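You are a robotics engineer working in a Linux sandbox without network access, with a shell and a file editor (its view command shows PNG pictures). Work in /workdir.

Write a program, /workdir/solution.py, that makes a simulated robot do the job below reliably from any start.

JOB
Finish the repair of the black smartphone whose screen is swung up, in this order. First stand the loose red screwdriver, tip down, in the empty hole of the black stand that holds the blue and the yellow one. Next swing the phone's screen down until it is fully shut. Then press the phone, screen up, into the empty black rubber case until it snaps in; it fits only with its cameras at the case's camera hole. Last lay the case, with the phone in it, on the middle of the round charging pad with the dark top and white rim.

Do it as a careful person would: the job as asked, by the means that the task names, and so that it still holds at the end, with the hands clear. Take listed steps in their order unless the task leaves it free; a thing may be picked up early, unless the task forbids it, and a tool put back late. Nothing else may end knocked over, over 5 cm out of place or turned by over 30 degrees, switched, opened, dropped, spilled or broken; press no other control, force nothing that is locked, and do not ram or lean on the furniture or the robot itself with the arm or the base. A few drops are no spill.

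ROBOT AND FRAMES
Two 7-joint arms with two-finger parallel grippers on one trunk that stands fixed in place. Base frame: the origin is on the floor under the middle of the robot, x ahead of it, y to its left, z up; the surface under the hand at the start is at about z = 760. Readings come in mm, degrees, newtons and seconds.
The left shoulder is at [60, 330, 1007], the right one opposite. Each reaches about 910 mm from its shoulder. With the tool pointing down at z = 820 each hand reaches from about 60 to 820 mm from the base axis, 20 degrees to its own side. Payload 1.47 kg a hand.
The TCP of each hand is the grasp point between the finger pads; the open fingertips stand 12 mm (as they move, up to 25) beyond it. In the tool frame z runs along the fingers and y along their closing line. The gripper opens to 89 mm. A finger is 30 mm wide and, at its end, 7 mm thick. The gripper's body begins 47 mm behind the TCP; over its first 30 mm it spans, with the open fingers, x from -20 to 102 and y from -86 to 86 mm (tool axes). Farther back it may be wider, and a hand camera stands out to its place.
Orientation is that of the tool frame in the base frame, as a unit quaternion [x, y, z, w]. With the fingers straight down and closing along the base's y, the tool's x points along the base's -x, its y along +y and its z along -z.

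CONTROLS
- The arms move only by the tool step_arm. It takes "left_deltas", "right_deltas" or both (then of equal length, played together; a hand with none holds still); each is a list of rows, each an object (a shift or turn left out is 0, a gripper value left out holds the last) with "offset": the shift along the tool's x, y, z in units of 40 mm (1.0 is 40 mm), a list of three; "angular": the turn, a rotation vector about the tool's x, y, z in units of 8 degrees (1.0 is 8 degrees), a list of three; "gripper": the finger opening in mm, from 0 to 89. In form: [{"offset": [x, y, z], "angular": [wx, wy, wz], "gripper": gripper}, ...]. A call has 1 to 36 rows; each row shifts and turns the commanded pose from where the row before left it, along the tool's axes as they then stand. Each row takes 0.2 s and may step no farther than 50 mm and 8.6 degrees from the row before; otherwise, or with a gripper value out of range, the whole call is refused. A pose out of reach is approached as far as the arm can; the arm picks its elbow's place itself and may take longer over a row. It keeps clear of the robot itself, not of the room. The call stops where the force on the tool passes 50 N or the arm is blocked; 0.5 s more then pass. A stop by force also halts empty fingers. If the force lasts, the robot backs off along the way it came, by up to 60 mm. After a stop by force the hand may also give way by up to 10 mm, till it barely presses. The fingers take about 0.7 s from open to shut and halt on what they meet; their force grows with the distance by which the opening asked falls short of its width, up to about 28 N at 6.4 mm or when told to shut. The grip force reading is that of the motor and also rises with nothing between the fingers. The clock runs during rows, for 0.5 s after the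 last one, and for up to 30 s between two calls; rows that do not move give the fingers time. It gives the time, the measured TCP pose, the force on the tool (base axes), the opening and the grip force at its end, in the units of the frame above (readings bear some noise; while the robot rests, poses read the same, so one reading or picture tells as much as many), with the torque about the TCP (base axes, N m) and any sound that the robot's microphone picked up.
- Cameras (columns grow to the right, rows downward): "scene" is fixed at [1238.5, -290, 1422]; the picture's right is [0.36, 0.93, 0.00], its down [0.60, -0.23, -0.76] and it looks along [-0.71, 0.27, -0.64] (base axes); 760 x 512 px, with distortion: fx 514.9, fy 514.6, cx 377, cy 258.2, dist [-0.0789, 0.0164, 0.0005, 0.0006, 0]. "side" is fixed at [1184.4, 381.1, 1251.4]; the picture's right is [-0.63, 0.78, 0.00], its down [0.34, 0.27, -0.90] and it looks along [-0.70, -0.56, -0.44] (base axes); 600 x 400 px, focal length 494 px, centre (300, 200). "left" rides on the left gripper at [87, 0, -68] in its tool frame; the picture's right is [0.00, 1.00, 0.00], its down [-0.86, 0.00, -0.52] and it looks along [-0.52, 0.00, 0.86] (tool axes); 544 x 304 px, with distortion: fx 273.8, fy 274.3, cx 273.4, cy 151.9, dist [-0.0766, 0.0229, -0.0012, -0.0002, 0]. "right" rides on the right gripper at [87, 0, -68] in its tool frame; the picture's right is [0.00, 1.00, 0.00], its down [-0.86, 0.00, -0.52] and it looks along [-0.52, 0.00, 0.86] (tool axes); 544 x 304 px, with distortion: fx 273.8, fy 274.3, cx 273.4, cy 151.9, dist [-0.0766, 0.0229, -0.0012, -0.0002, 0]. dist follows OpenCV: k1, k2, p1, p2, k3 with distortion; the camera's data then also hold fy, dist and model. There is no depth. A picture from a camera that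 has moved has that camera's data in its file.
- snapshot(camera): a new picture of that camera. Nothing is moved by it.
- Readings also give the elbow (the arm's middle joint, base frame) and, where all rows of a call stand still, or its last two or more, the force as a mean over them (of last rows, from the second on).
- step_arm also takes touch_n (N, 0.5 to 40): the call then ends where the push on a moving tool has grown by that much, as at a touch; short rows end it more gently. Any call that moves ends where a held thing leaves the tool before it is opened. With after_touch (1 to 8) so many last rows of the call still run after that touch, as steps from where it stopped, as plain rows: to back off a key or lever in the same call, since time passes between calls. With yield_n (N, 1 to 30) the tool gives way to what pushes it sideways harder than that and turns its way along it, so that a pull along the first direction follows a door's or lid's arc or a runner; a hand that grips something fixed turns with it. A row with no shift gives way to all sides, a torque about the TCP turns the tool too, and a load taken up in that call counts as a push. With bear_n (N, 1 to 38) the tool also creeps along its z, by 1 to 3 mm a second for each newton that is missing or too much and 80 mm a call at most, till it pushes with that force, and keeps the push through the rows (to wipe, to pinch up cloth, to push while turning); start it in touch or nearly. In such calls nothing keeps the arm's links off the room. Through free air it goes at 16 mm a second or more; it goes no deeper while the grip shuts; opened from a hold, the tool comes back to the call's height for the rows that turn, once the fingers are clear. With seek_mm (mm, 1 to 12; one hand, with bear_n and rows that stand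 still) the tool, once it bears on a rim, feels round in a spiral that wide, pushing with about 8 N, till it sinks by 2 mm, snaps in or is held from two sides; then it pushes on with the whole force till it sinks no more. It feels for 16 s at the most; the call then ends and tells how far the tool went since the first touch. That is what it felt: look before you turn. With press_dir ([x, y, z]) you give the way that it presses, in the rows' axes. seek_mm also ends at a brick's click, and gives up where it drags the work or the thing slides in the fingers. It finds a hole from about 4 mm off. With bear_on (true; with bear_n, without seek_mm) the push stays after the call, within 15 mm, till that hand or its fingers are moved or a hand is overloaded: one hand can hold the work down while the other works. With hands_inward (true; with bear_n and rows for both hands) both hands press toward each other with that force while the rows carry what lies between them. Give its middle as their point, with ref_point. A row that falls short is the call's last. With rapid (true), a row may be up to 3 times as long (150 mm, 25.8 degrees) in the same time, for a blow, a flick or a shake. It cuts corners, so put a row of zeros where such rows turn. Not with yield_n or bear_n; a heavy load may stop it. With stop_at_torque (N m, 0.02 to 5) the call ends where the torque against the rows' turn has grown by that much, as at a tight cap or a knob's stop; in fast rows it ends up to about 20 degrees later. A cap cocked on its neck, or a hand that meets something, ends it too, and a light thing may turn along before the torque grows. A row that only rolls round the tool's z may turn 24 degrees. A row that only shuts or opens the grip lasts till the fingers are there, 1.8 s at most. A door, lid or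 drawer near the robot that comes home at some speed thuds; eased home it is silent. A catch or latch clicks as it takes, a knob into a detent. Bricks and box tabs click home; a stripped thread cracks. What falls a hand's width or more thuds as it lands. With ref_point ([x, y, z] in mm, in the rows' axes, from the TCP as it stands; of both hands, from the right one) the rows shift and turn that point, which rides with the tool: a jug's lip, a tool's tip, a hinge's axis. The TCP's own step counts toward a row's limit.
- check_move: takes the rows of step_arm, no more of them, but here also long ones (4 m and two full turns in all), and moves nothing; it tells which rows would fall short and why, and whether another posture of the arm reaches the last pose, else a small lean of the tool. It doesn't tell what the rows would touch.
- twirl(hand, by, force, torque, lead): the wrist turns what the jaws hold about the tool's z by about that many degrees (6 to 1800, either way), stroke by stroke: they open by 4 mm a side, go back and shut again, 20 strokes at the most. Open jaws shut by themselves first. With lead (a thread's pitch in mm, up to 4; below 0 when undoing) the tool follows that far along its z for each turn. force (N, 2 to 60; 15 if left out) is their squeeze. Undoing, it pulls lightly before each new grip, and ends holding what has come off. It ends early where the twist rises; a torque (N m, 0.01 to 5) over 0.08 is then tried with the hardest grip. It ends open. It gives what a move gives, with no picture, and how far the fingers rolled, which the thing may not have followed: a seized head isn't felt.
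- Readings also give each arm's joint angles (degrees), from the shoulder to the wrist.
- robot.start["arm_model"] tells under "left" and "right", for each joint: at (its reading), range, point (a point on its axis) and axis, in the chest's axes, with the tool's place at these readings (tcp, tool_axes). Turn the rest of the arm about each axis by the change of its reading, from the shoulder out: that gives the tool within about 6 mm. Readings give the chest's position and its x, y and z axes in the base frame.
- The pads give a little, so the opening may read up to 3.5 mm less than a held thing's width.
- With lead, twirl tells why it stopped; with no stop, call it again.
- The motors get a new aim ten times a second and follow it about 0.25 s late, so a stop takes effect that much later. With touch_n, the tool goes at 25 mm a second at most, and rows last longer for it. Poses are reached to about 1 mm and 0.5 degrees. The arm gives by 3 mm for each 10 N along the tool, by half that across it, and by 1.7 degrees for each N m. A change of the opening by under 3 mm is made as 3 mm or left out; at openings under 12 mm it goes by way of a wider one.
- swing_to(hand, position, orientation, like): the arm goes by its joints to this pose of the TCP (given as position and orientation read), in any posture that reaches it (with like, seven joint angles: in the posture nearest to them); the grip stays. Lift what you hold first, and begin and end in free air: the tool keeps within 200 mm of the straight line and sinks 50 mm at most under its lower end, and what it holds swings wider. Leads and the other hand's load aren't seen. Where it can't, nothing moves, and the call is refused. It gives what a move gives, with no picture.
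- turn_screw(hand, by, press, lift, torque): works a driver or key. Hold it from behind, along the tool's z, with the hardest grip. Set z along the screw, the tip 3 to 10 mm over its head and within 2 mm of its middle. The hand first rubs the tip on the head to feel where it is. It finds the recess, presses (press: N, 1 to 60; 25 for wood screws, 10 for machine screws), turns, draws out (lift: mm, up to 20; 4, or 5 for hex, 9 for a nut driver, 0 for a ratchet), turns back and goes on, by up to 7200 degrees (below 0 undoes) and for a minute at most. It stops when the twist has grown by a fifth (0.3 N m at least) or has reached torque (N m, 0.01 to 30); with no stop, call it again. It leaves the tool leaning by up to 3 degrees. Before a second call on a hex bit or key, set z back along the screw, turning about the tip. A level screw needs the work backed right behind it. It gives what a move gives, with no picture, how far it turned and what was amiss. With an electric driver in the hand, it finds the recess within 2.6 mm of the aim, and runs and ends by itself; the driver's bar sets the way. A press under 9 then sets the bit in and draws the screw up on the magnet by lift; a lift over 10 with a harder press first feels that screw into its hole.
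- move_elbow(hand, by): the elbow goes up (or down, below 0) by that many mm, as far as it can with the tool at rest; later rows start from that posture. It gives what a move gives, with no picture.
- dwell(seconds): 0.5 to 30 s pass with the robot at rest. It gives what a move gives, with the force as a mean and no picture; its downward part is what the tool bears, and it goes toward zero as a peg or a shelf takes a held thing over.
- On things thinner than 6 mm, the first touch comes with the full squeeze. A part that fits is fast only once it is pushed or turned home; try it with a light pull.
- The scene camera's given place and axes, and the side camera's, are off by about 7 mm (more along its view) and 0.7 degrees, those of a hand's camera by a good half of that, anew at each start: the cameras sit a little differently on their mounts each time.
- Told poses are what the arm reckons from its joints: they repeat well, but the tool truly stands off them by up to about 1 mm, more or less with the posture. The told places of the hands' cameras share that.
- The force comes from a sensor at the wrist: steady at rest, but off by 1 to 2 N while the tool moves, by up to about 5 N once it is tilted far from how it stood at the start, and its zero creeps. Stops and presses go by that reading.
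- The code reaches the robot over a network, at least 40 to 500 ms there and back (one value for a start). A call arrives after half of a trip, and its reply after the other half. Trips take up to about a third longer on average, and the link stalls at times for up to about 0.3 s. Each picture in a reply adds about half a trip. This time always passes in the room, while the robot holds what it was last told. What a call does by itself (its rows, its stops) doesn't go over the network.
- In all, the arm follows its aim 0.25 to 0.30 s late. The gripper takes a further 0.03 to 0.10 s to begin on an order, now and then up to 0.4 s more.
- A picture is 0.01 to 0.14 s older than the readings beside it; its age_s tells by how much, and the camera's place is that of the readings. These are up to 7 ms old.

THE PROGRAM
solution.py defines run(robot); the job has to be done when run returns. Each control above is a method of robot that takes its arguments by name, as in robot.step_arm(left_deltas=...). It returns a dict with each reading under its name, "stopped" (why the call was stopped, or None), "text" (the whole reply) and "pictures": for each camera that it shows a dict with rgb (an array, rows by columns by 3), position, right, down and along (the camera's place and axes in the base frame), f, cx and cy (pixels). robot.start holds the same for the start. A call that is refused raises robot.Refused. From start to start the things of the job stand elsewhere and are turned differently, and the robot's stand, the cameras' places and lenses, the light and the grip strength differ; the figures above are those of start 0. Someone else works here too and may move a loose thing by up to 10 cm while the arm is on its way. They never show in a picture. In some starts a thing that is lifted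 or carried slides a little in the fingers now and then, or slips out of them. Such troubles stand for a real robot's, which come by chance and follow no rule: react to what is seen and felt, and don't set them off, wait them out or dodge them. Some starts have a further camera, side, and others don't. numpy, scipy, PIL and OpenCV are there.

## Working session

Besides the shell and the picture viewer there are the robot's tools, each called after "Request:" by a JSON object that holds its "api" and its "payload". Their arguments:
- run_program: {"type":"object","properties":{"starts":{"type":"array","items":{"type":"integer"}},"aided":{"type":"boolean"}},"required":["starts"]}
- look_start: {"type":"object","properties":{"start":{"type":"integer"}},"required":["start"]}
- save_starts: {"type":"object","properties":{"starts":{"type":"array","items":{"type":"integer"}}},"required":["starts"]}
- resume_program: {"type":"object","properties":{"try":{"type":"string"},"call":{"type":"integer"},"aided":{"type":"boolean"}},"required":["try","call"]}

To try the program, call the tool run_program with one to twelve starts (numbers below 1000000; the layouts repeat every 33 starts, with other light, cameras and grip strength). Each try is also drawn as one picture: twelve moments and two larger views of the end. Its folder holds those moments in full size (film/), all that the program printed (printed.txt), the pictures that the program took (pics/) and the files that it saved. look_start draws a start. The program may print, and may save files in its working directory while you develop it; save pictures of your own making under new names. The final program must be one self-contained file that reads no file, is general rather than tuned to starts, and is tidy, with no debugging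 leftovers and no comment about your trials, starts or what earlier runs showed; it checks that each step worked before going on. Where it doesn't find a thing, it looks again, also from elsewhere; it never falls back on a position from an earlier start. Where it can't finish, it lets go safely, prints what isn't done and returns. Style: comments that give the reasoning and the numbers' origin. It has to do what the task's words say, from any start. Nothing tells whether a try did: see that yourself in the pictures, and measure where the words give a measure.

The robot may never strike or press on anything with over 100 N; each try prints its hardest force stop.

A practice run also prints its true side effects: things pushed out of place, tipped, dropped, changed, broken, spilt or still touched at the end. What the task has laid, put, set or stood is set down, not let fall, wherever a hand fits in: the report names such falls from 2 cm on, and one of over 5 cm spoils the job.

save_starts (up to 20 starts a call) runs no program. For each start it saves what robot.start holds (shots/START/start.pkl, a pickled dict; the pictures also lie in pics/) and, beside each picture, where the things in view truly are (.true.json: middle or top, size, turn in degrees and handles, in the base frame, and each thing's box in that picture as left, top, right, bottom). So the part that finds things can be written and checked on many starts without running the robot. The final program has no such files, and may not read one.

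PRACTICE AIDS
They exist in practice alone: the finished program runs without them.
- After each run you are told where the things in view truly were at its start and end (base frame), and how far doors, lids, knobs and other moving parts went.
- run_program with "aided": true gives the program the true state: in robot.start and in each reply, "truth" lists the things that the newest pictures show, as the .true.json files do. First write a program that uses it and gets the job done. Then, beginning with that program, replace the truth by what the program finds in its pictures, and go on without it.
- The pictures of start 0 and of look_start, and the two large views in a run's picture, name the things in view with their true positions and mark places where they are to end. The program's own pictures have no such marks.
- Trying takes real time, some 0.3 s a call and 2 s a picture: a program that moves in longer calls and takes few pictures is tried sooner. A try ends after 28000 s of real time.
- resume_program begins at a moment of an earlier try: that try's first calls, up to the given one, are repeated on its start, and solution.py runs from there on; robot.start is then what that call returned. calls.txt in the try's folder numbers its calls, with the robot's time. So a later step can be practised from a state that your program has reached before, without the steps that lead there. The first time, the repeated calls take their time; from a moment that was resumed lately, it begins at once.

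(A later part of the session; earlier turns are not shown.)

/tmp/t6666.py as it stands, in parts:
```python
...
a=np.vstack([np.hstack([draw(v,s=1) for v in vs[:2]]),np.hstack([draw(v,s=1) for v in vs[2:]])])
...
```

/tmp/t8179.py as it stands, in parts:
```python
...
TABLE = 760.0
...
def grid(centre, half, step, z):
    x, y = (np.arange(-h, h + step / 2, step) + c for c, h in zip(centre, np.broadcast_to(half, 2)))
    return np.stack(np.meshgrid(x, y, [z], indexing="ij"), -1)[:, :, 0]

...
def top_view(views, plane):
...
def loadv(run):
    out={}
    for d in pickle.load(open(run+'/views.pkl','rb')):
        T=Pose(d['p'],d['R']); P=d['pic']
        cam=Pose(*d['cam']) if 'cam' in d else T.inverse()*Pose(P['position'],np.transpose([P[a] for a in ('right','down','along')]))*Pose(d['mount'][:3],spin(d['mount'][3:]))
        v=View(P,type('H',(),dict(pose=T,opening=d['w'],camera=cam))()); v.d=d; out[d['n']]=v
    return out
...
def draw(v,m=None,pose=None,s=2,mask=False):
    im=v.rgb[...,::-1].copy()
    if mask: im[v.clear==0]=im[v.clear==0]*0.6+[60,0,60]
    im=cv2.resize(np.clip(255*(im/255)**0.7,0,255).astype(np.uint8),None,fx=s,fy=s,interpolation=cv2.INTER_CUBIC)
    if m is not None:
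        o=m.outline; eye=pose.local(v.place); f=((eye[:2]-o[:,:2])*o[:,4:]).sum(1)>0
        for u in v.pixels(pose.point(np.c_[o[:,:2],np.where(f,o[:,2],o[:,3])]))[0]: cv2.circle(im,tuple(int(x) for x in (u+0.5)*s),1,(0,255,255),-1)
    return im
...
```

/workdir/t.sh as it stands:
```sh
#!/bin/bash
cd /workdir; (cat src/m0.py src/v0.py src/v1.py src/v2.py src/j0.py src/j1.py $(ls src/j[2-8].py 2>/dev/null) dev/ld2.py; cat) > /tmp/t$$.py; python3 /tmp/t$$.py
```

Request:
{"api": "resume_program", "payload": {"try": "034_start25", "call": 173, "aided": true}}

```text
start 25: the program ran to its end; ended at 358 s after 38 calls; force stops 0; side effects: none; picture: runs/035_start25/film.png
truly, at the start (base frame, mm): red precision screwdriver middle [608.0, 241.0, 766.0], turned -135.0 degrees; front driver stand hole top [440.0, -143.0, 764.0], turned -135.0 degrees; phone screen middle [565.0, 88.0, 804.0], turned to 95.0 degrees (shut 0.0, open 115.0); black phone case middle [421.0, 30.0, 765.0], turned -46.0 degrees; charging pad top [637.0, -187.0, 770.0], turned 125.0 degrees; blue precision screwdriver middle [463.0, -163.0, 819.0], turned -135.0 degrees; yellow precision screwdriver middle [483.0, -182.0, 819.0], turned -135.0 degrees; black driver stand middle [460.0, -163.0, 781.0], turned -135.0 degrees; grey loudspeaker middle [544.0, -120.0, 763.0], turned -135.0 degrees; wireless charging pad cord middle [606.0, -209.0, 785.0]; clear zip bag middle [565.0, -127.0, 766.0], its own corners [[519.0, -72.0, 774.0], [494.0, -141.0, 769.0], [611.0, -183.0, 761.0], [624.0, -119.0, 775.0]], 100% lying open; case side button middle [430.0, 77.0, 765.0], slid to -0.0 (shut 0.0, open 1.0); black speaker module middle [525.0, -51.0, 772.0],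 turned 163.0 degrees; opened phone middle [528.0, -56.0, 767.0], turned -139.0 degrees; red phone battery middle [521.0, -49.0, 768.0], turned -139.0 degrees; black phone battery middle [535.0, 122.0, 763.0], turned -143.0 degrees
truly, at the end (base frame, mm): red precision screwdriver middle [439.0, -144.0, 819.0], turned -128.0 degrees; front driver stand hole top [440.0, -143.0, 764.0], turned -135.0 degrees; phone screen middle [637.0, -186.0, 778.0], turned to -0.0 degrees (shut 0.0, open 115.0); black phone case middle [637.0, -186.0, 774.0], turned 24.0 degrees; charging pad top [608.0, -179.0, 770.0], turned 149.0 degrees; battery connector middle [642.0, -163.0, 775.0], turned to 0.0 degrees (shut 0.0, open 45.0); black phone battery middle [643.0, -193.0, 774.0], turned 24.0 degrees; black smartphone middle [637.0, -186.0, 774.0], turned 24.0 degrees; screen connector middle [622.0, -173.0, 775.0], turned to 0.0 degrees (shut 0.0, open 45.0); case side button middle [596.0, -162.0, 776.0], slid to -0.0 (shut 0.0, open 1.0); wireless charging pad cord middle [586.0, -213.0, 785.0]; wireless charging pad middle [608.0, -179.0, 765.0], turned 149.0 degrees; grey earpiece flex middle [596.0, -115.0, 762.0], turned -135.0 degrees; small chip card middle [616.0, -102.0, 762.0], turned -135.0 degrees; clear zip bag middle [564.0, -128.0, 765.0], its own corners [[518.0, -73.0, 774.0], [494.0, -142.0, 769.0], [611.0, -183.0, 761.0], [624.0, -119.0, 775.0]], 100% lying open; black test plug middle [635.0, -81.0, 766.0], turned 170.0 degrees
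truly, parts that move: phone screen turns from 0 (shut) to 115 (open) degrees: 95 at the start, -0 to 95 on the way, -0 at the end; case side button slides from 0 (shut) to 1 (open) mm: -0 at the start, -0 to -0 on the way, -0 at the end; battery connector turns from 0 (shut) to 45 (open) degrees: 0 at the start, 0 to 0 on the way, 0 at the end; screen connector turns from 0 (shut) to 45 (open) degrees: 0 at the start, 0 to 0 on the way, 0 at the end; right mouse button slides from 0 (shut) to 1 (open) mm: -0 at the start, -0 to -0 on the way, -0 at the end; left mouse button slides from 0 (shut) to 1 (open) mm: -0 at the start, -0 to -0 on the way, -0 at the end; alcohol pump dish slides from 0 (shut) to 6 (open) mm: -0 at the start, -0 to -0 on the way, -0 at the end; fifth organiser lid turns from 0 (shut) to 120 (open) degrees: -0 at the start, -0 to -0 on the way, -0 at the end
```

```bash
cd /workdir; cut -c1-170 runs/035_start25/log.txt | sed -E 's/  +/ /g' | awk 'NR%2==0 || NR<3'; ls runs/035_start25/pics | grep -v json | tr '\n' ' '; python3 - <<'EOF'
import glob,cv2,numpy as np
fs=[f for f in sorted(glob.glob('/workdir/runs/035_start25/pics/*right.png'))]
fs=[fs[i] for i in (0,2,3,4,5,7)] if len(fs)>7 else fs
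ims=[cv2.imread(f) for f in fs]
cv2.imwrite('/workdir/v/a.png',np.vstack([np.hstack(ims[:3]),np.hstack(ims[3:6])]))
EOF
```

```text
t340 #1 start [ 699.6 -158.9 789.2] pad [637.0, -187.0, 765.0] 125.0 [637.0, -187.0, 770.0] case [692.0, -162.0, 775.0] 0 [-0.2 -0.4 -1.3]
t340 #2 start [ 699.6 -158.9 789.2] pad [637.0, -187.0, 765.0] 125.0 [637.0, -187.0, 770.0] case [692.0, -162.0, 775.0] 0 [-0.2 -0.4 -1.3]
t343 #6 15 [ 686.3 -164.5 790.3] pad [632.0, -186.0, 765.0] 130.0 [632.0, -186.0, 770.0] case [678.0, -168.0, 776.0] 0 [-0.3 0.5 -2.2]
t344 #9 25 [ 676.8 -168.3 790.9] pad [626.0, -184.0, 765.0] 135.0 [626.0, -184.0, 770.0] case [669.0, -172.0, 777.0] 0 [ 0. 0.9 -2.5]
t346 #12 35 [ 668. -172.8 790.5] pad [619.0, -182.0, 765.0] 140.0 [619.0, -182.0, 770.0] case [660.0, -176.0, 776.0] 0 [ 0.3 -0.1 -2. ]
t347 #15 42 [ 661.6 -175.3 790. ] pad [616.0, -181.0, 765.0] 143.0 [616.0, -181.0, 770.0] case [654.0, -179.0, 776.0] 1 [-0.3 0.1 -2.2]
t349 #18 48 [ 655.7 -178.1 791. ] pad [611.0, -180.0, 766.0] 147.0 [611.0, -180.0, 770.0] case [648.0, -182.0, 777.0] 0 [ 0.4 -0.4 -2.9]
t350 #21 54 [ 650.3 -179.8 790.4] pad [608.0, -180.0, 766.0] 148.0 [608.0, -180.0, 770.0] case [643.0, -184.0, 777.0] 0 [-0.1 -0.3 -2.6]
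t351 #24 60 [ 645.4 -183.2 790.7] pad [608.0, -180.0, 766.0] 149.0 [608.0, -180.0, 770.0] case [637.0, -187.0, 777.0] 0 [ 0.6 -0.5 -2.5]
t354 #28 release [ 644.8 -182.9 788.7] pad [608.0, -179.0, 765.0] 149.0 [608.0, -179.0, 770.0] case [637.0, -186.0, 774.0] 1 [-0.1 -0.1 0.1]
t355 #31 up10 [ 644.8 -182.6 800.9] pad [608.0, -179.0, 765.0] 149.0 [608.0, -179.0, 770.0] case [637.0, -186.0, 774.0] 1 [-0.7 -0.1 -0.4]
t356 #34 up25 [ 645. -183.5 815.2] pad [608.0, -179.0, 765.0] 149.0 [608.0, -179.0, 770.0] case [637.0, -186.0, 774.0] 1 [-0.4 -0.1 0. ]
t358 #37 up60 [ 645.1 -182.3 850.8] pad [608.0, -179.0, 765.0] 149.0 [608.0, -179.0, 770.0] case [637.0, -186.0, 774.0] 1 [-0.3 -0.3 0.2]
t358 #38 end, real 77 s
206_scene.png 207_right.png 210_scene.png 211_right.png 213_scene.png 214_right.png 216_scene.png 217_right.png 219_scene.png 220_right.png 222_scene.png 223_right.png 225_scene.png 226_right.png 228_scene.png 229_right.png 231_scene.png 233_scene.png 234_right.png 236_scene.png 237_right.png 239_scene.png 240_right.png 242_scene.png 243_right.png 
```

View /workdir/v/a.png

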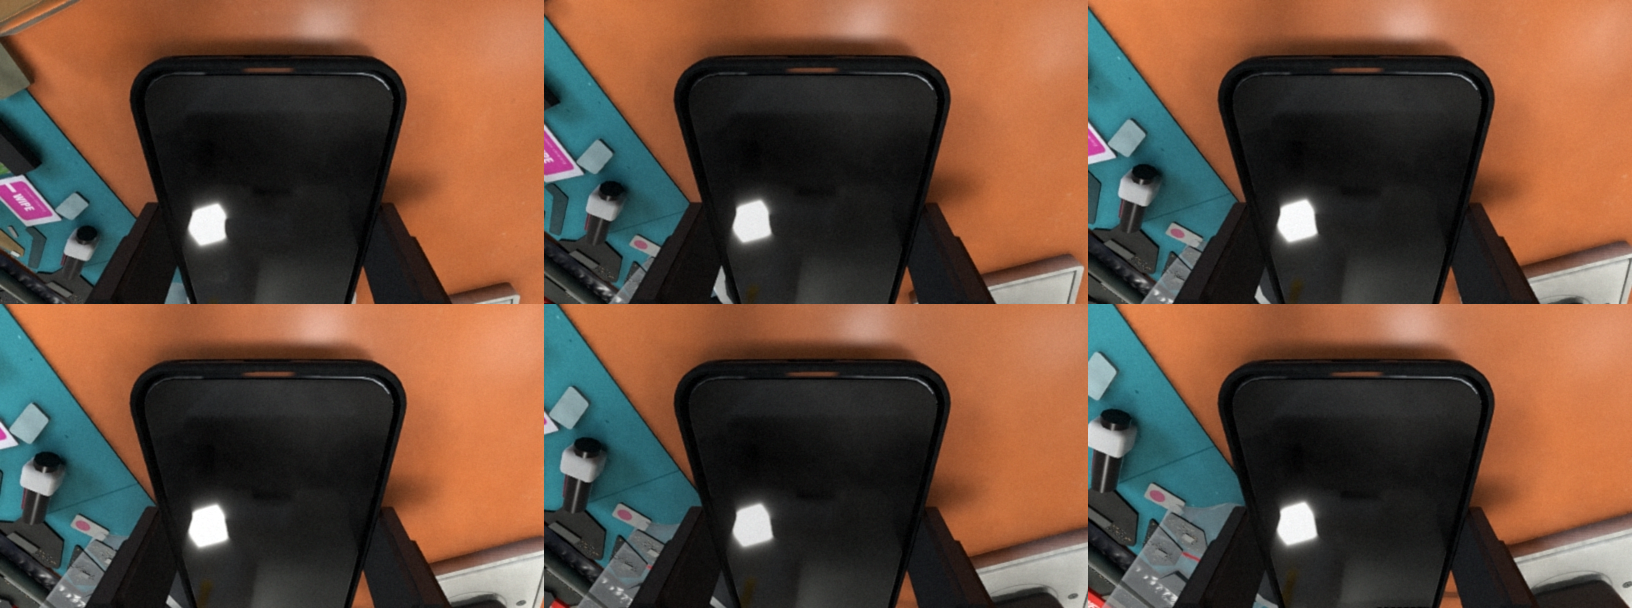

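```bash
cd /workdir && ./t.sh <<'EOF'
V=loadv('runs/034_start28'); k=sorted(V)
g=grid((420,380),(260,330),0.9,TABLE+5); top=np.clip(top_view([V[x] for x in k[:14]],g)[0][...,::-1],0,255).astype(np.uint8)
def pic(run,n):
    V=loadv('runs/'+run); return draw(V[max(x for x in V if x<=n)],s=1)
R=np.vstack([np.hstack([pic('034_start28',77),pic('034_start29',78)]),np.hstack([pic('034_start29',95),pic('034_start30',52)])])
top=cv2.resize(top,(int(top.shape[1]*608/top.shape[0]),608))
cv2.imwrite('v/a.png',np.hstack([top,R]))
EOF
```

```text
(no output)
```

View /workdir/v/a.png

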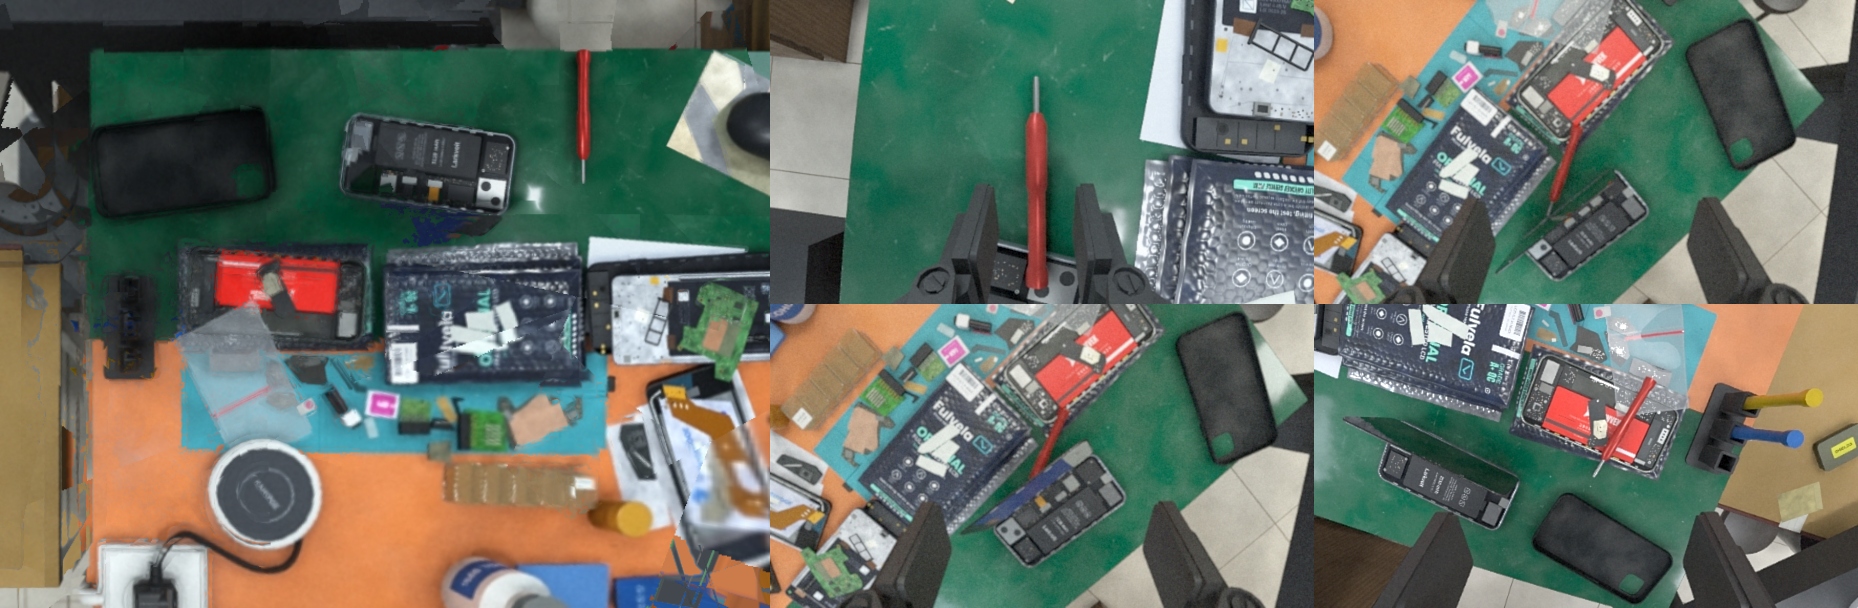

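```bash
cd /workdir && cat mk.sh && wc -l src/*.py && cat src/m0.py
```

```text
#!/bin/bash
cd /workdir; cat src/m0.py src/v0.py src/v1.py src/v2.py src/j0.py src/j1.py $(ls src/j[2-8].py 2>/dev/null) src/j9.py dev/note.py "$@" > solution.py; python3 -m py_compile solution.py && echo built
  135 src/j0.py
  129 src/j1.py
  258 src/j2.py
   33 src/j9.py
  268 src/m0.py
   95 src/v0.py
  151 src/v1.py
   71 src/v2.py
 1140 total
import collections
import copy
import itertools

import cv2
import numpy as np
from scipy import ndimage
from scipy.optimize import least_squares
from scipy.sparse.csgraph import connected_components
from scipy.spatial.distance import cdist
from scipy.spatial.transform import Rotation

UP = np.array([0.0, 0.0, 1.0])
TABLE = 760.0
CRUISE = TABLE + 195
HIGH = TABLE + 300
SIDE = {"left": 1, "right": -1}


class Trouble(Exception):
    """A step can't go on as planned."""


def unit(v):
    return np.asarray(v, float) / np.linalg.norm(v)
def turn(axis, degrees):
    return Rotation.from_rotvec(unit(axis) * degrees, degrees=True).as_matrix()
def spin(vector):
    return Rotation.from_rotvec(vector, degrees=True).as_matrix()
def heading(degrees):
    return np.array([np.cos(np.radians(degrees)), np.sin(np.radians(degrees)), 0.0])
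def bearing(v):
    return float(np.degrees(np.arctan2(v[1], v[0])))
def wrap(degrees):
    return (degrees + 180) % 360 - 180
def apart(a, b):
    return float(np.linalg.norm(np.subtract(a[:2], b[:2])))
def tool(yaw, pitch=0.0):
    """camera side toward heading(yaw)"""
    return turn(UP, yaw) @ np.diag([1.0, -1.0, -1.0]) @ turn([0, 1, 0], pitch)
def fingertip(opening):
    return float(np.interp(opening, [0, 12, 30, 50, 72, 80, 89], [23.8, 24.8, 24.5, 22.4, 17.6, 15.2, 11.6]))


class Pose:
    def __init__(self, p, R):
        self.p, self.R = np.array(p, float), R
    @property
    def yaw(self):
        return bearing(self.R[:, 0])
    @property
    def tilt(self):
        return np.degrees(np.arccos(min(abs(self.R[2, 2]), 1)))
    def point(self, local):
        return self.p + np.asarray(local, float) @ self.R.T
    def local(self, points):
        return (np.asarray(points, float) - self.p) @ self.R
    def __mul__(self, other):
        return Pose(self.point(other.p), self.R @ other.R)
    def inverse(self):
        return Pose(-self.p @ self.R, self.R.T)
    def __add__(self, shift):
        return Pose(self.p + shift, self.R)
    def at_height(self, z):
        return self + (z - self.p[2]) * UP
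    def at_least(self, z):
        return self.at_height(max(z, self.p[2]))


def swing_and_roll(a, b):
    axis = np.cross(a.R[:, 2], b.R[:, 2])
    swing = axis / (np.linalg.norm(axis) + 1e-12) * np.degrees(np.arctan2(np.linalg.norm(axis), a.R[:, 2] @ b.R[:, 2]))
    rest = (Rotation.from_rotvec(swing, degrees=True).as_matrix() @ a.R).T @ b.R
    return swing, bearing(rest[:, 0])

def path(start, poses, laps, step, angle):
    line = [start]
    for b, lap in zip(poses, laps):
        a = line[-1]
        swing, roll = swing_and_roll(a, b)
        roll += 360 * lap
        n = int(max(np.linalg.norm(b.p - a.p) / step, np.hypot(np.linalg.norm(swing), roll) / angle)) + 1
        line += [Pose(a.p + (b.p - a.p) * t, Rotation.from_rotvec(swing * t, degrees=True).as_matrix() @ a.R @ turn(UP, roll * t))
                 for t in np.arange(1, n + 1) / n]
    return line

def to_rows(line):
    return [{"offset": (a.local(b.p) / 40).tolist(),
             "angular": (Rotation.from_matrix(a.R.T @ b.R).as_rotvec(degrees=True) / 8).tolist()}
            for a, b in zip(line, line[1:])]


class Hand:
    def __init__(self, robot, name, readings, sounds):
        self.robot, self.name, self.readings, self.sounds = robot, name, readings, sounds
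        self.shoulder = np.array([60.0, 330.0 * SIDE[name], 1007.0])
        picture = robot.start["pictures"][name]
        self.camera = self.pose.inverse() * Pose(picture["position"], np.transpose([picture[axis] for axis in ("right", "down", "along")]))
        self.load = None
        self.grip_pose = None
        self.load_width = 0.0
        self.trail = []

    def read(self, key):
        return np.array(self.readings[self.name + "_" + key], float)
    @property
    def pose(self):
        return Pose(self.read("position"), Rotation.from_quat(self.read("orientation")).as_matrix())
    @property
    def opening(self):
        return float(self.read("grip_width"))

    def take(self, reply):
        self.readings.update(reply)
        if reply.get("heard"):
            self.sounds.append(str(reply["heard"]))
        return reply.get("stopped")
    def heard(self, *words):
        return any(word in sound for sound in self.sounds for word in words)

    def send(self, rows, **options):
        for i in range(0, len(rows), 36):
            stopped = self.take(self.robot.step_arm(**{self.name + "_deltas": rows[i:i + 36]}, **options))
            if stopped:
                return stopped
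        return None

    def move(self, poses, laps=None, step=45, angle=8, **options):
        line = path(self.pose, poses, laps or [0] * len(poses), step, angle)
        stopped = self.send(to_rows(line), **options)
        self.trail += [self.pose] if stopped or options else line[1:]
        return stopped

    def wrist_ways(self, poses, wrist):
        ways = [(abs(wrist), wrist, [])]
        for a, b in zip(poses, poses[1:]):
            change = swing_and_roll(a, b)[1] + wrap(bearing(b.p - self.shoulder) - bearing(a.p - self.shoulder))
            free = np.trace(a.R.T @ b.R) < 2.97 and min(a.p[2], b.p[2]) > TABLE + 150
            ways = [(max(worst, abs(w + change + 360 * k), 100) + 20 * abs(k), w + change + 360 * k, laps + [k])
                    for worst, w, laps in ways for k in ((0, -1, 1) if free else (0,))]
        return sorted(ways)

    def strain(self, poses):
        reaches = [apart(pose.p - 200 * pose.R[:, 2], self.shoulder) for pose in poses]
        reach = max(reaches)
        wrist = self.wrist_ways(poses, wrap(bearing(poses[0].p - self.shoulder) - poses[0].yaw))[0][0]
        if reach > 780 or wrist > 215:
            return np.inf
        return reach / 200 + max(reach - 650, 0) / 10 + max(300 - min(reaches), 0) / 25 + max(wrist - 150, 0) / 5

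    def plan(self, poses):
        for worst, _, laps in self.wrist_ways([self.pose, *poses], -SIDE[self.name] * self.read("joint angles")[6])[:3]:
            rows = to_rows(path(self.pose, poses, laps, 400, 60))
            if worst < 215 and not any("short" in key for key in self.robot.check_move(**{self.name + "_deltas": rows})):
                return laps
        return None

    @property
    def holds(self):
        return self.load is not None and abs(self.opening - self.load_width) < 4

    def check_load(self):
        if self.load and not self.holds:
            raise Trouble(f"the {self.load.name} slipped out of the fingers")

    def rise(self, height):
        for _ in range(2):
            if self.pose.p[2] < height - 5:
                self.move([self.pose.at_height(height)])

    def go(self, *poses, laps=None, step=45, angle=8):
        stopped = self.move(poses, laps, step, angle)
        self.check_load()
        if stopped and "held thing" not in stopped:
            raise Trouble(f"the {self.name} arm was {stopped}")
        if np.linalg.norm(self.pose.p - poses[-1].p) > 3:
            self.move(poses[-1:])
        if np.linalg.norm(self.pose.p - poses[-1].p) > 5:
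            raise Trouble(f"the {self.name} arm fell short")

    def swing(self, goal):
        upright = abs(self.read("joint angles")[4]) < 75 and self.pose.R[2, 2] < -0.8
        height = CRUISE if upright else HIGH
        self.rise(height)
        goal, outward = goal.at_least(height), bearing(goal.p - self.shoulder)
        like = [-SIDE[self.name] * outward, 10, 0, 110, 0, 60, -SIDE[self.name] * wrap(outward - goal.yaw)]
        try:
            stopped = self.take(self.robot.swing_to(hand=self.name, position=goal.p.tolist(), like=like,
                                                    orientation=Rotation.from_matrix(goal.R).as_quat().tolist()))
        except self.robot.Refused:
            return False
        return not stopped

    def travel(self, goal, *then):
        if not self.swing(goal):
            return False
        if then or np.linalg.norm(self.pose.p - goal.p) > 5:
            if not self.plan([goal, *then]):
                return False
            self.go(goal)
        return True

    def park(self):
        spot = Pose([350, 450 * SIDE[self.name], HIGH + 30], tool(0))
        if np.linalg.norm(self.pose.p - spot.p) > 20:
            self.swing(spot)

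    def settle(self, goal):
        for _ in range(4):
            now = self.pose
            twist = Rotation.from_matrix(now.R.T @ goal.R).as_rotvec(degrees=True)
            if apart(goal.p, now.p) < 0.25 and np.linalg.norm(twist) < 0.2:
                break
            self.send([{"offset": (0.6 * now.local(goal.p) / 40).tolist(), "angular": (0.6 * twist / 8).tolist()}])

    def touch(self, goal, force=3.0, step=2.0):
        stopped = self.move([goal], step=step, angle=2, touch_n=force)
        self.check_load()
        return bool(stopped)

    def press_until(self, *sounds):
        for force in (12, 24, 32, 38):
            if not self.heard(*sounds):
                self.send([{}] * 6, bear_n=force)
        note('pressed', None, None, self.pose.p[2] - fingertip(self.opening) - TABLE, self.sounds, self.read('force'))
        self.rise(self.pose.p[2] + 30)
        return self.heard(*sounds)

    def set_opening(self, opening):
        self.load = None
        self.send([{"gripper": opening}])

    def grasp(self, model, pose):
        before = self.opening
        self.set_opening(0)
        if not model.width - 4 < self.opening < model.width + 2:
            trouble = Trouble(f"the fingers shut to {self.opening:.0f} mm, not on the {model.name}")
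            self.set_opening(min(before, 89))
            raise trouble
        self.load, self.load_width, self.grip_pose = model, self.opening, self.pose.inverse() * pose
        self.trail = [self.pose]

    def placing(self, pose):
        return pose * self.grip_pose.inverse()

    def release(self):
        self.set_opening(min(self.opening + (14 if self.opening < 30 else 7), 89))

    def put_back(self):
        origin = self.trail[0]
        self.go(*[pose.at_least(origin.p[2] + 12) for pose in reversed(self.trail)])
        self.touch(origin + -2 * UP)

    def look(self, past_load=True):
        reply = self.robot.snapshot(camera=self.name)
        self.take(reply)
        view = View(reply["pictures"][self.name], self)
        return view.without((self.pose * self.grip_pose).point(self.load.hull)) if self.load and past_load else view

    def look_at(self, point, yaw, pitch):
        R = tool(yaw, pitch)
        along, camera = R @ self.camera.R[:, 2], R @ self.camera.p
        pose = Pose(point - camera + along * (CRUISE + camera[2] - point[2]) / along[2], R)
        if not self.travel(pose):
            return None
        if self.opening < 80:
            self.set_opening(89)
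        return self.look()
```

```bash
cd /workdir && cat src/v0.py src/v1.py
```

```text
class View:
    def __init__(self, picture, hand):
        self.rgb = np.asarray(picture["rgb"], np.float32)
        self.focal = np.array([picture["f"], picture.get("fy", picture["f"])])
        self.centre = np.array([picture["cx"], picture["cy"]])
        self.dist = picture.get("dist", [0] * 5)
        self.hand, self.tool_pose = hand, hand.pose
        self.clear = np.ones(self.rgb.shape[:2], np.uint8)
        for side in (-1, 1):
            self.hide(hand.pose.point([(x, side * (hand.opening / 2 + y), fingertip(hand.opening) + z) for x in (-17, 17)
                                       for y, z in ((-2, 2), (9, 2), (-2, -45), (13, -18), (26, -45))]))
    def hide(self, corners):
        cv2.fillConvexPoly(self.clear, cv2.convexHull(self.pixels(corners)[0].round().astype(np.int32)), 0)
    def without(self, corners):
        view = copy.copy(self)
        if corners is not None:
            view.clear = self.clear.copy()
            view.hide(corners)
        return view
    @property
    def place(self):
        return self.tool_pose.point(self.hand.camera.p)
    @property
    def axes(self):
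        return self.tool_pose.R @ self.hand.camera.R
    def pixels(self, points):
        local = (np.asarray(points) - self.place) @ self.axes
        depth = np.maximum(local[..., 2], 1.0)
        x, y = np.clip(local[..., 0] / depth, -1.4, 1.4), np.clip(local[..., 1] / depth, -1.4, 1.4)
        k1, k2, p1, p2, k3 = self.dist
        r2 = x * x + y * y
        radial = 1 + r2 * (k1 + r2 * (k2 + r2 * k3))
        bent = np.stack([x * radial + 2 * p1 * x * y + p2 * (r2 + 2 * x * x),
                         y * radial + 2 * p2 * x * y + p1 * (r2 + 2 * y * y)], -1)
        return bent * self.focal + self.centre, depth
    def sample(self, pixels, image=None):
        pixels = np.asarray(pixels, np.float32)
        seen = cv2.remap(self.clear[:-1, :-1], pixels, None, cv2.INTER_NEAREST) > 0
        return cv2.remap(self.rgb if image is None else image, pixels, None, cv2.INTER_LINEAR, borderMode=cv2.BORDER_REPLICATE), seen
    def colours(self, points, image=None):
        return self.sample(self.pixels(points)[0], image)

def grid(centre, half, step, z):
    x, y = (np.arange(-h, h + step / 2, step) + c for c, h in zip(centre, np.broadcast_to(half, 2)))
    return np.stack(np.meshgrid(x, y, [z], indexing="ij"), -1)[:, :, 0]

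def calibrate(hand, views):
    told, error = hand.camera, np.zeros(6)
    plane = grid(np.mean([v.place for v in views], axis=0), 450, 1.3, TABLE + 4)
    flats = []
    for view in views:
        colour, seen = view.colours(plane)
        grey = np.log(colour.sum(2) + 40)
        grey -= cv2.GaussianBlur(grey, None, 5)
        seen &= np.linalg.norm(plane - view.place, axis=2) < 600
        flats.append((np.clip(128 + 150 * grey, 0, 255).astype(np.uint8), cv2.erode(seen.astype(np.uint8), np.ones((17, 17)))))
    pairs = []
    for (a, (flat_a, seen_a)), (b, (flat_b, seen_b)) in itertools.combinations(zip(views, flats), 2):
        here = cv2.goodFeaturesToTrack(flat_a, 250, 0.05, 8, mask=seen_a & seen_b, blockSize=7)
        if here is None or np.linalg.norm(a.place - b.place) < 40:
            continue
        there = cv2.calcOpticalFlowPyrLK(flat_a, flat_b, here, None, winSize=(15, 15), maxLevel=2)[0]
        back = cv2.calcOpticalFlowPyrLK(flat_b, flat_a, there, None, winSize=(15, 15), maxLevel=2)[0]
        good = (np.linalg.norm(back - here, axis=2)[:, 0] < 0.3) & (np.linalg.norm(there - here, axis=2)[:, 0] < 15)
        rays = [(plane[0, 0] + 1.3 * np.c_[spots[good, 0, ::-1], np.zeros(good.sum())] - v.place) @ v.axes
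                for v, spots in ((a, here), (b, there))]
        pairs.append((a, b, *rays))
    def misses(guess):
        hand.camera = told * Pose(guess[:3], spin(guess[3:]))
        gaps = [guess / [4, 4, 4, 0.4, 0.4, 0.4] * 0.5]
        for a, b, ray_a, ray_b in pairs:
            ray_a, ray_b, base = ray_a @ a.axes.T, ray_b @ b.axes.T, b.place - a.place
            across = np.cross(ray_a, ray_b)
            size = np.linalg.norm(across, axis=1)
            height = a.place[2] + ray_a[:, 2] * (np.cross(base, ray_b) * across).sum(1) / size ** 2 - TABLE
            gaps += [across @ base / size, (height - 6.5) * 0.1]
        return np.concatenate(gaps)
    for scale in (2.0, 0.4):
        error = least_squares(misses, error, loss="cauchy", f_scale=scale, x_scale=[4, 4, 4, 0.4, 0.4, 0.4]).x
    hand.camera = told * Pose(error[:3], spin(error[3:]))

def top_view(views, plane):
    colours, weights = [], []
    for view in views:
        colour, seen = view.colours(plane)
        ray = view.place - plane
        reach = np.linalg.norm(ray, axis=2)
        colours.append(colour)
        weights.append(seen * (ray[..., 2] / reach) ** 4 / reach + 1e-12)
    colours, weights = np.array(colours), np.array(weights)
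    order = np.argsort(colours.sum(3), axis=0)
    below = np.cumsum(np.take_along_axis(weights, order, 0), axis=0)
    middle = np.take_along_axis(order, (below < below[-1] / 2).sum(0, keepdims=True), 0)
    return np.take_along_axis(colours, middle[..., None], 0)[0], below[-1] > 1e-8

def ramp(value, low, high):
    return np.clip((value - low) / (high - low), 0, 1)
def unblack(c):
    return 2 * c.max(-1) - c.min(-1)
def dark(c):
    return ramp(np.log(unblack(c) + 1), np.log(125), np.log(48))
def light(c):
    return ramp(np.log(c.min(-1) + 1), np.log(45), np.log(190))
def red(c):
    return ramp(redness(c) / (c[..., 0] + c[..., 1] + 20), 0.1, 0.4) * (c[..., 0] > c[..., 2])
def blue(c):
    return ramp((c[..., 2] - c[..., :2].max(-1)) / (c[..., 2] + c[..., 1] + 20), 0.1, 0.25)
def yellow(c):
    return ramp((c[..., :2].min(-1) - c[..., 2]) / (c[..., 2] + c[..., 1] + 20), 0.38, 0.55)
def green(c):
    return ramp(c[..., 1] - np.maximum(c[..., 0], c[..., 2]), 25, 50)
def brightness(c):
    return c.max(-1)
def redness(c):
    return c[..., 0] - 2 * c[..., 1] + c[..., 2]

class Box:
    def __init__(self, x0, x1, y0, y1, radius=0.0):
        self.middle = np.array([x0 + x1, y0 + y1]) / 2
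        self.core = np.abs([x1 - x0, y1 - y0]) / 2 - radius
        self.radius = radius
    def distance(self, points):
        q = np.abs(points[..., :2] - self.middle) - self.core
        return np.linalg.norm(np.maximum(q, 0), axis=-1) + np.minimum(q.max(-1), 0) - self.radius
    def rim(self, low, high, inward=False):
        angles = np.arange(7.5, 360, 15) if self.core.any() else np.arange(2.5, 360, 5)
        normals = [heading(a)[:2] for a in angles]
        spots = [np.sign(n) * self.core + n * self.radius for n in normals]
        for axis, side in itertools.product((0, 1), (-1, 1)):
            n, along = np.eye(2)[axis] * side, np.eye(2)[1 - axis]
            for s in np.linspace(-1, 1, int(self.core[1 - axis] / 1.3)):
                normals.append(n)
                spots.append(n * (self.core + self.radius) + along * self.core * s)
        return edges(np.array(spots) + self.middle, np.array(normals) * (-1 if inward else 1), low, high)

def edges(spots, normals, low, high):
    return np.c_[spots, np.broadcast_to(low, len(spots)), np.broadcast_to(high, len(spots)), normals]

LYING = np.array([20, 20, 0.02, 0.02, 0.02, 20, 1])
PROPPED = np.array([20, 20, 10, 5, 5, 20, 0.5])
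class Model:
    def __init__(self, name, tests, outline, tone, enough, turns=360, tall=None, size=(0, 0, 0), slack=LYING):
        self.name, self.tests, self.outline, self.tone = name, tests, outline, tone
        self.enough, self.turns, self.tall = enough, turns, tall
        self.width, self.thickness, self.slack = size[1], size[2], slack
        self.hull = (np.array(list(itertools.product((-1, 1), (-1, 1), (0, 2)))) * size / 2)

INSIDE, AROUND = (-99, -1), (2, 8)
CASE_BOX, CASE_HOLE = Box(-76, 76, -39, 39, 14), Box(42, 67, -33, -7.5, 6)
PHONE_BOX = Box(-73, 73, -36, 36, 11.5)
PLATES = [Box(-66, -51, 4, 29), Box(-38, -25, -29, -13), Box(46, 69, -29, -4)]
HANDLE = Box(-33, 55, -5.5, 5.5, 2)
STAND_BOX = Box(-45, 45, -22, 22, 5)
SOCKETS = (-28.5, 0.0, 28.5)
PAD_TOP = Box(-39.5, 39.5, -39.5, 39.5, 39.5)

CASE = Model("case", [(dark, 5, CASE_BOX, (-12, -2), AROUND), (dark, 5, CASE_BOX, INSIDE, AROUND), (dark, 2, CASE_HOLE, (1.5, 6), (-99, -3))],
             np.r_[CASE_BOX.rim(1.5, 9), CASE_HOLE.rim(0.5, 1.3, inward=True)], unblack, 0.2)
SHUT_PHONE = Model("shut phone", [(dark, 5, PHONE_BOX, (-12, -3), AROUND), (dark, 5, PHONE_BOX, INSIDE, AROUND)],
                   PHONE_BOX.rim(7, 7), unblack, 0.28, turns=180, size=(146, 72, 8))
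CASED_PHONE = Model("phone in its case", CASE.tests[:2], CASE_BOX.rim(1.5, 9), unblack, 0.28, turns=180, size=(152, 78, 10))
OPEN_PHONE = Model("open phone", [(light, 5, plate, INSIDE, (1, 4)) for plate in PLATES]
                   + [(light, 5, PHONE_BOX, (-2, 0.5), AROUND), (dark, 5, PHONE_BOX, (-7, -3), (-1.5, 0.5))],
                   np.concatenate([plate.rim(5, 5, inward=True) for plate in PLATES] + [Box(-71, 71, -34, 34, 10).rim(6, 6)]), brightness, 0.1,
                   tall=(Box(-73, 73, -46, -35), 80))
def driver_outline():
    along = np.arange(-22, 54, 2.5)
    radius = np.interp(along, [-23, 0, 15, 38, 55], [6, 6, 5, 5, 5.8])
    sides = [edges(np.c_[along, side * radius], np.tile([0, side], (len(along), 1)), 6, 6) for side in (-1, 1)]
    ends = [edges(np.c_[[x] * 5, np.linspace(-1, 1, 5)], np.tile([np.sign(x), 0], (5, 1)), 6 - r, 6 + r) for x, r in ((-33, 2.5), (55, 5))]
    return np.concatenate(sides + ends)
DRIVER = Model("red screwdriver", [(red, 6, HANDLE, INSIDE, AROUND), (red, 6, Box(35, 55, -5, 5), INSIDE, AROUND), (red, 6, Box(-33, -13, -5, 5), INSIDE, AROUND),
                                   (light, 6, Box(-54, -35, -2.5, 2.5), INSIDE, (1, 5))],
               driver_outline(), lambda c: -redness(c), 0.35, size=(110, 12, 12), slack=np.array([20, 20, 4, 0.02, 3, 20, 1]))
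STAND = Model("driver stand", [(dark, 4, STAND_BOX, INSIDE, AROUND), (dark, 4, STAND_BOX, (-5, -1), (1, 5))]
              + [(colour, 80, Box(-36, 36, -8, 8, 8), (-99, 0), (30, 40), 0.03) for colour in (blue, yellow)],
              STAND_BOX.rim(0.5, 4), unblack, 0.2, turns=180,
              tall=(Box(-40, 40, -11.5, 11.5), 41))
PAD = Model("charging pad", [(light, 10, PAD_TOP, (1, 6), (-8, -2)), (light, 10, PAD_TOP, (1, 6), (-35, -8)), (light, 10, PAD_TOP, (1, 6), (10, 16))],
            PAD_TOP.rim(10, 10), lambda c: c.min(-1), 0.25, turns=1)
PAD_RIM = Model("charging pad", [], Box(-45, 45, -45, 45, 45).rim(3, 9), lambda c: -c.min(-1), 0, turns=1)

def search(model, views, centre, half, step=2.0, count=3, yaws=None):
    plane = grid(centre, np.add(half, 90), step, centre[2])
    tops = {z: top_view(views, plane + z * UP) for z in {test[1] for test in model.tests}}
    maps = [np.dstack([shade(tops[z][0]) * tops[z][1], tops[z][1]]).astype(np.float32) for shade, z, *_ in model.tests]
    spots = grid((0, 0), step * (88 // step), step, 0)
    yaws, scores = np.arange(0, model.turns, 4) if yaws is None else yaws, []
    for yaw in yaws:
        product = 1.0
        for shades, test in zip(maps, model.tests):
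            box, bands, cap = test[2], test[3:5], (test[5:] or (1,))[0]
            d = box.distance(spots @ turn(UP, yaw))
            masks = (ramp(d - inner, -step / 2, step / 2) - ramp(d - outer, -step / 2, step / 2) for inner, outer in bands)
            more, less = (cv2.filter2D(shades, -1, (mask / mask.sum()).astype(np.float32)) for mask in masks)
            contrast = more[..., 0] / np.maximum(more[..., 1], 1e-3) - less[..., 0] / np.maximum(less[..., 1], 1e-3)
            product = product * np.clip(contrast * ramp(np.minimum(more[..., 1], less[..., 1]), 0, 0.4) / cap, 0.01, 1)
        scores.append(product)
    best, which = np.max(scores, 0) ** (1 / len(maps)), np.argmax(scores, 0)
    best[(np.abs(plane[..., :2] - centre[:2]) > half).any(-1)] = -1
    found = []
    for _ in range(count):
        at = np.unravel_index(best.argmax(), best.shape)
        found.append((float(best[at]), Pose(plane[at], turn(UP, yaws[which[at]]))))
        best[np.linalg.norm(plane - plane[at], axis=2) < np.min(half) / 4] = -1
    return found

def fit(model, views, pose, slack=LYING, reaches=(5, 3, 1.5, 1.5)):
    moved = np.zeros(7)
    spots, low, high = model.outline[:, :2], model.outline[:, 2], model.outline[:, 3]
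    normals = np.c_[model.outline[:, 4:], np.zeros(len(spots))]
    tones = [model.tone(cv2.GaussianBlur(v.rgb, None, 0.7)) for v in views]
    for reach in reaches:
        offsets, rows, gaps, strengths = np.linspace(-reach, reach, 41), [], [], []
        for view, tone in zip(views, tones):
            eye = pose.local(view.place)
            facing = ((eye[:2] - spots) * normals[:, :2]).sum(1) > 0
            points = np.c_[spots, np.where(facing, low, high)]
            ray = points - eye
            pixel = np.linalg.norm(ray, axis=1) / view.focal[0]
            lines = points[:, None] + normals[:, None] * (offsets + moved[6] * pixel[:, None])[..., None]
            values, seen = view.colours(pose.point(lines), tone)
            slope = ndimage.gaussian_filter1d(values, 2.0, axis=1, order=1, mode="nearest") / (offsets[1] - offsets[0])
            peak = (slope * (1 - 0.5 * (offsets / reach) ** 2)).argmax(1)
            steepest = slope[np.arange(len(peak)), peak]
            weight = np.maximum(slope - 0.5 * steepest[:, None], 1e-9) * (np.abs(np.arange(41) - peak[:, None]) <= 10)
            pull = normals - np.outer((normals * ray).sum(1) / ray[:, 2], UP)
            use = seen.all(1)
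            if model.tall:
                box, top = model.tall
                climb = np.linspace(0, 1, 12)[:, None] * (top - points[:, 2]) / ray[:, 2]
                use &= (points[:, 2] > top) | (box.distance(points + climb[..., None] * ray) > 0).all(0)
            rows.append(np.c_[pull, np.radians(np.cross(points, pull)), pixel][use])
            gaps.append((weight @ offsets / weight.sum(1))[use])
            strengths.append((steepest * pixel)[use])
        rows, gaps, sharp = np.concatenate(rows), np.concatenate(gaps), ramp(np.concatenate(strengths), 2, 8)
        change = np.zeros(7)
        for _ in range(6):
            weight = sharp / (1 + ((gaps - rows @ change) / (reach / 4)) ** 2)
            change = np.linalg.solve(rows.T * weight @ rows + np.diag(slack ** -2.0), rows.T * weight @ gaps - moved / slack ** 2)
        moved += change
        pose = pose * Pose(change[:3], Rotation.from_rotvec(change[3:6], degrees=True).as_matrix())
    DBG.update(swell=moved[6],res=gaps-rows@change,rows=rows,sharp=sharp)
    return pose, float(np.sum(sharp * (np.abs(gaps - rows @ change) < 0.8)) / max(len(gaps), 20))
DBG={}
```

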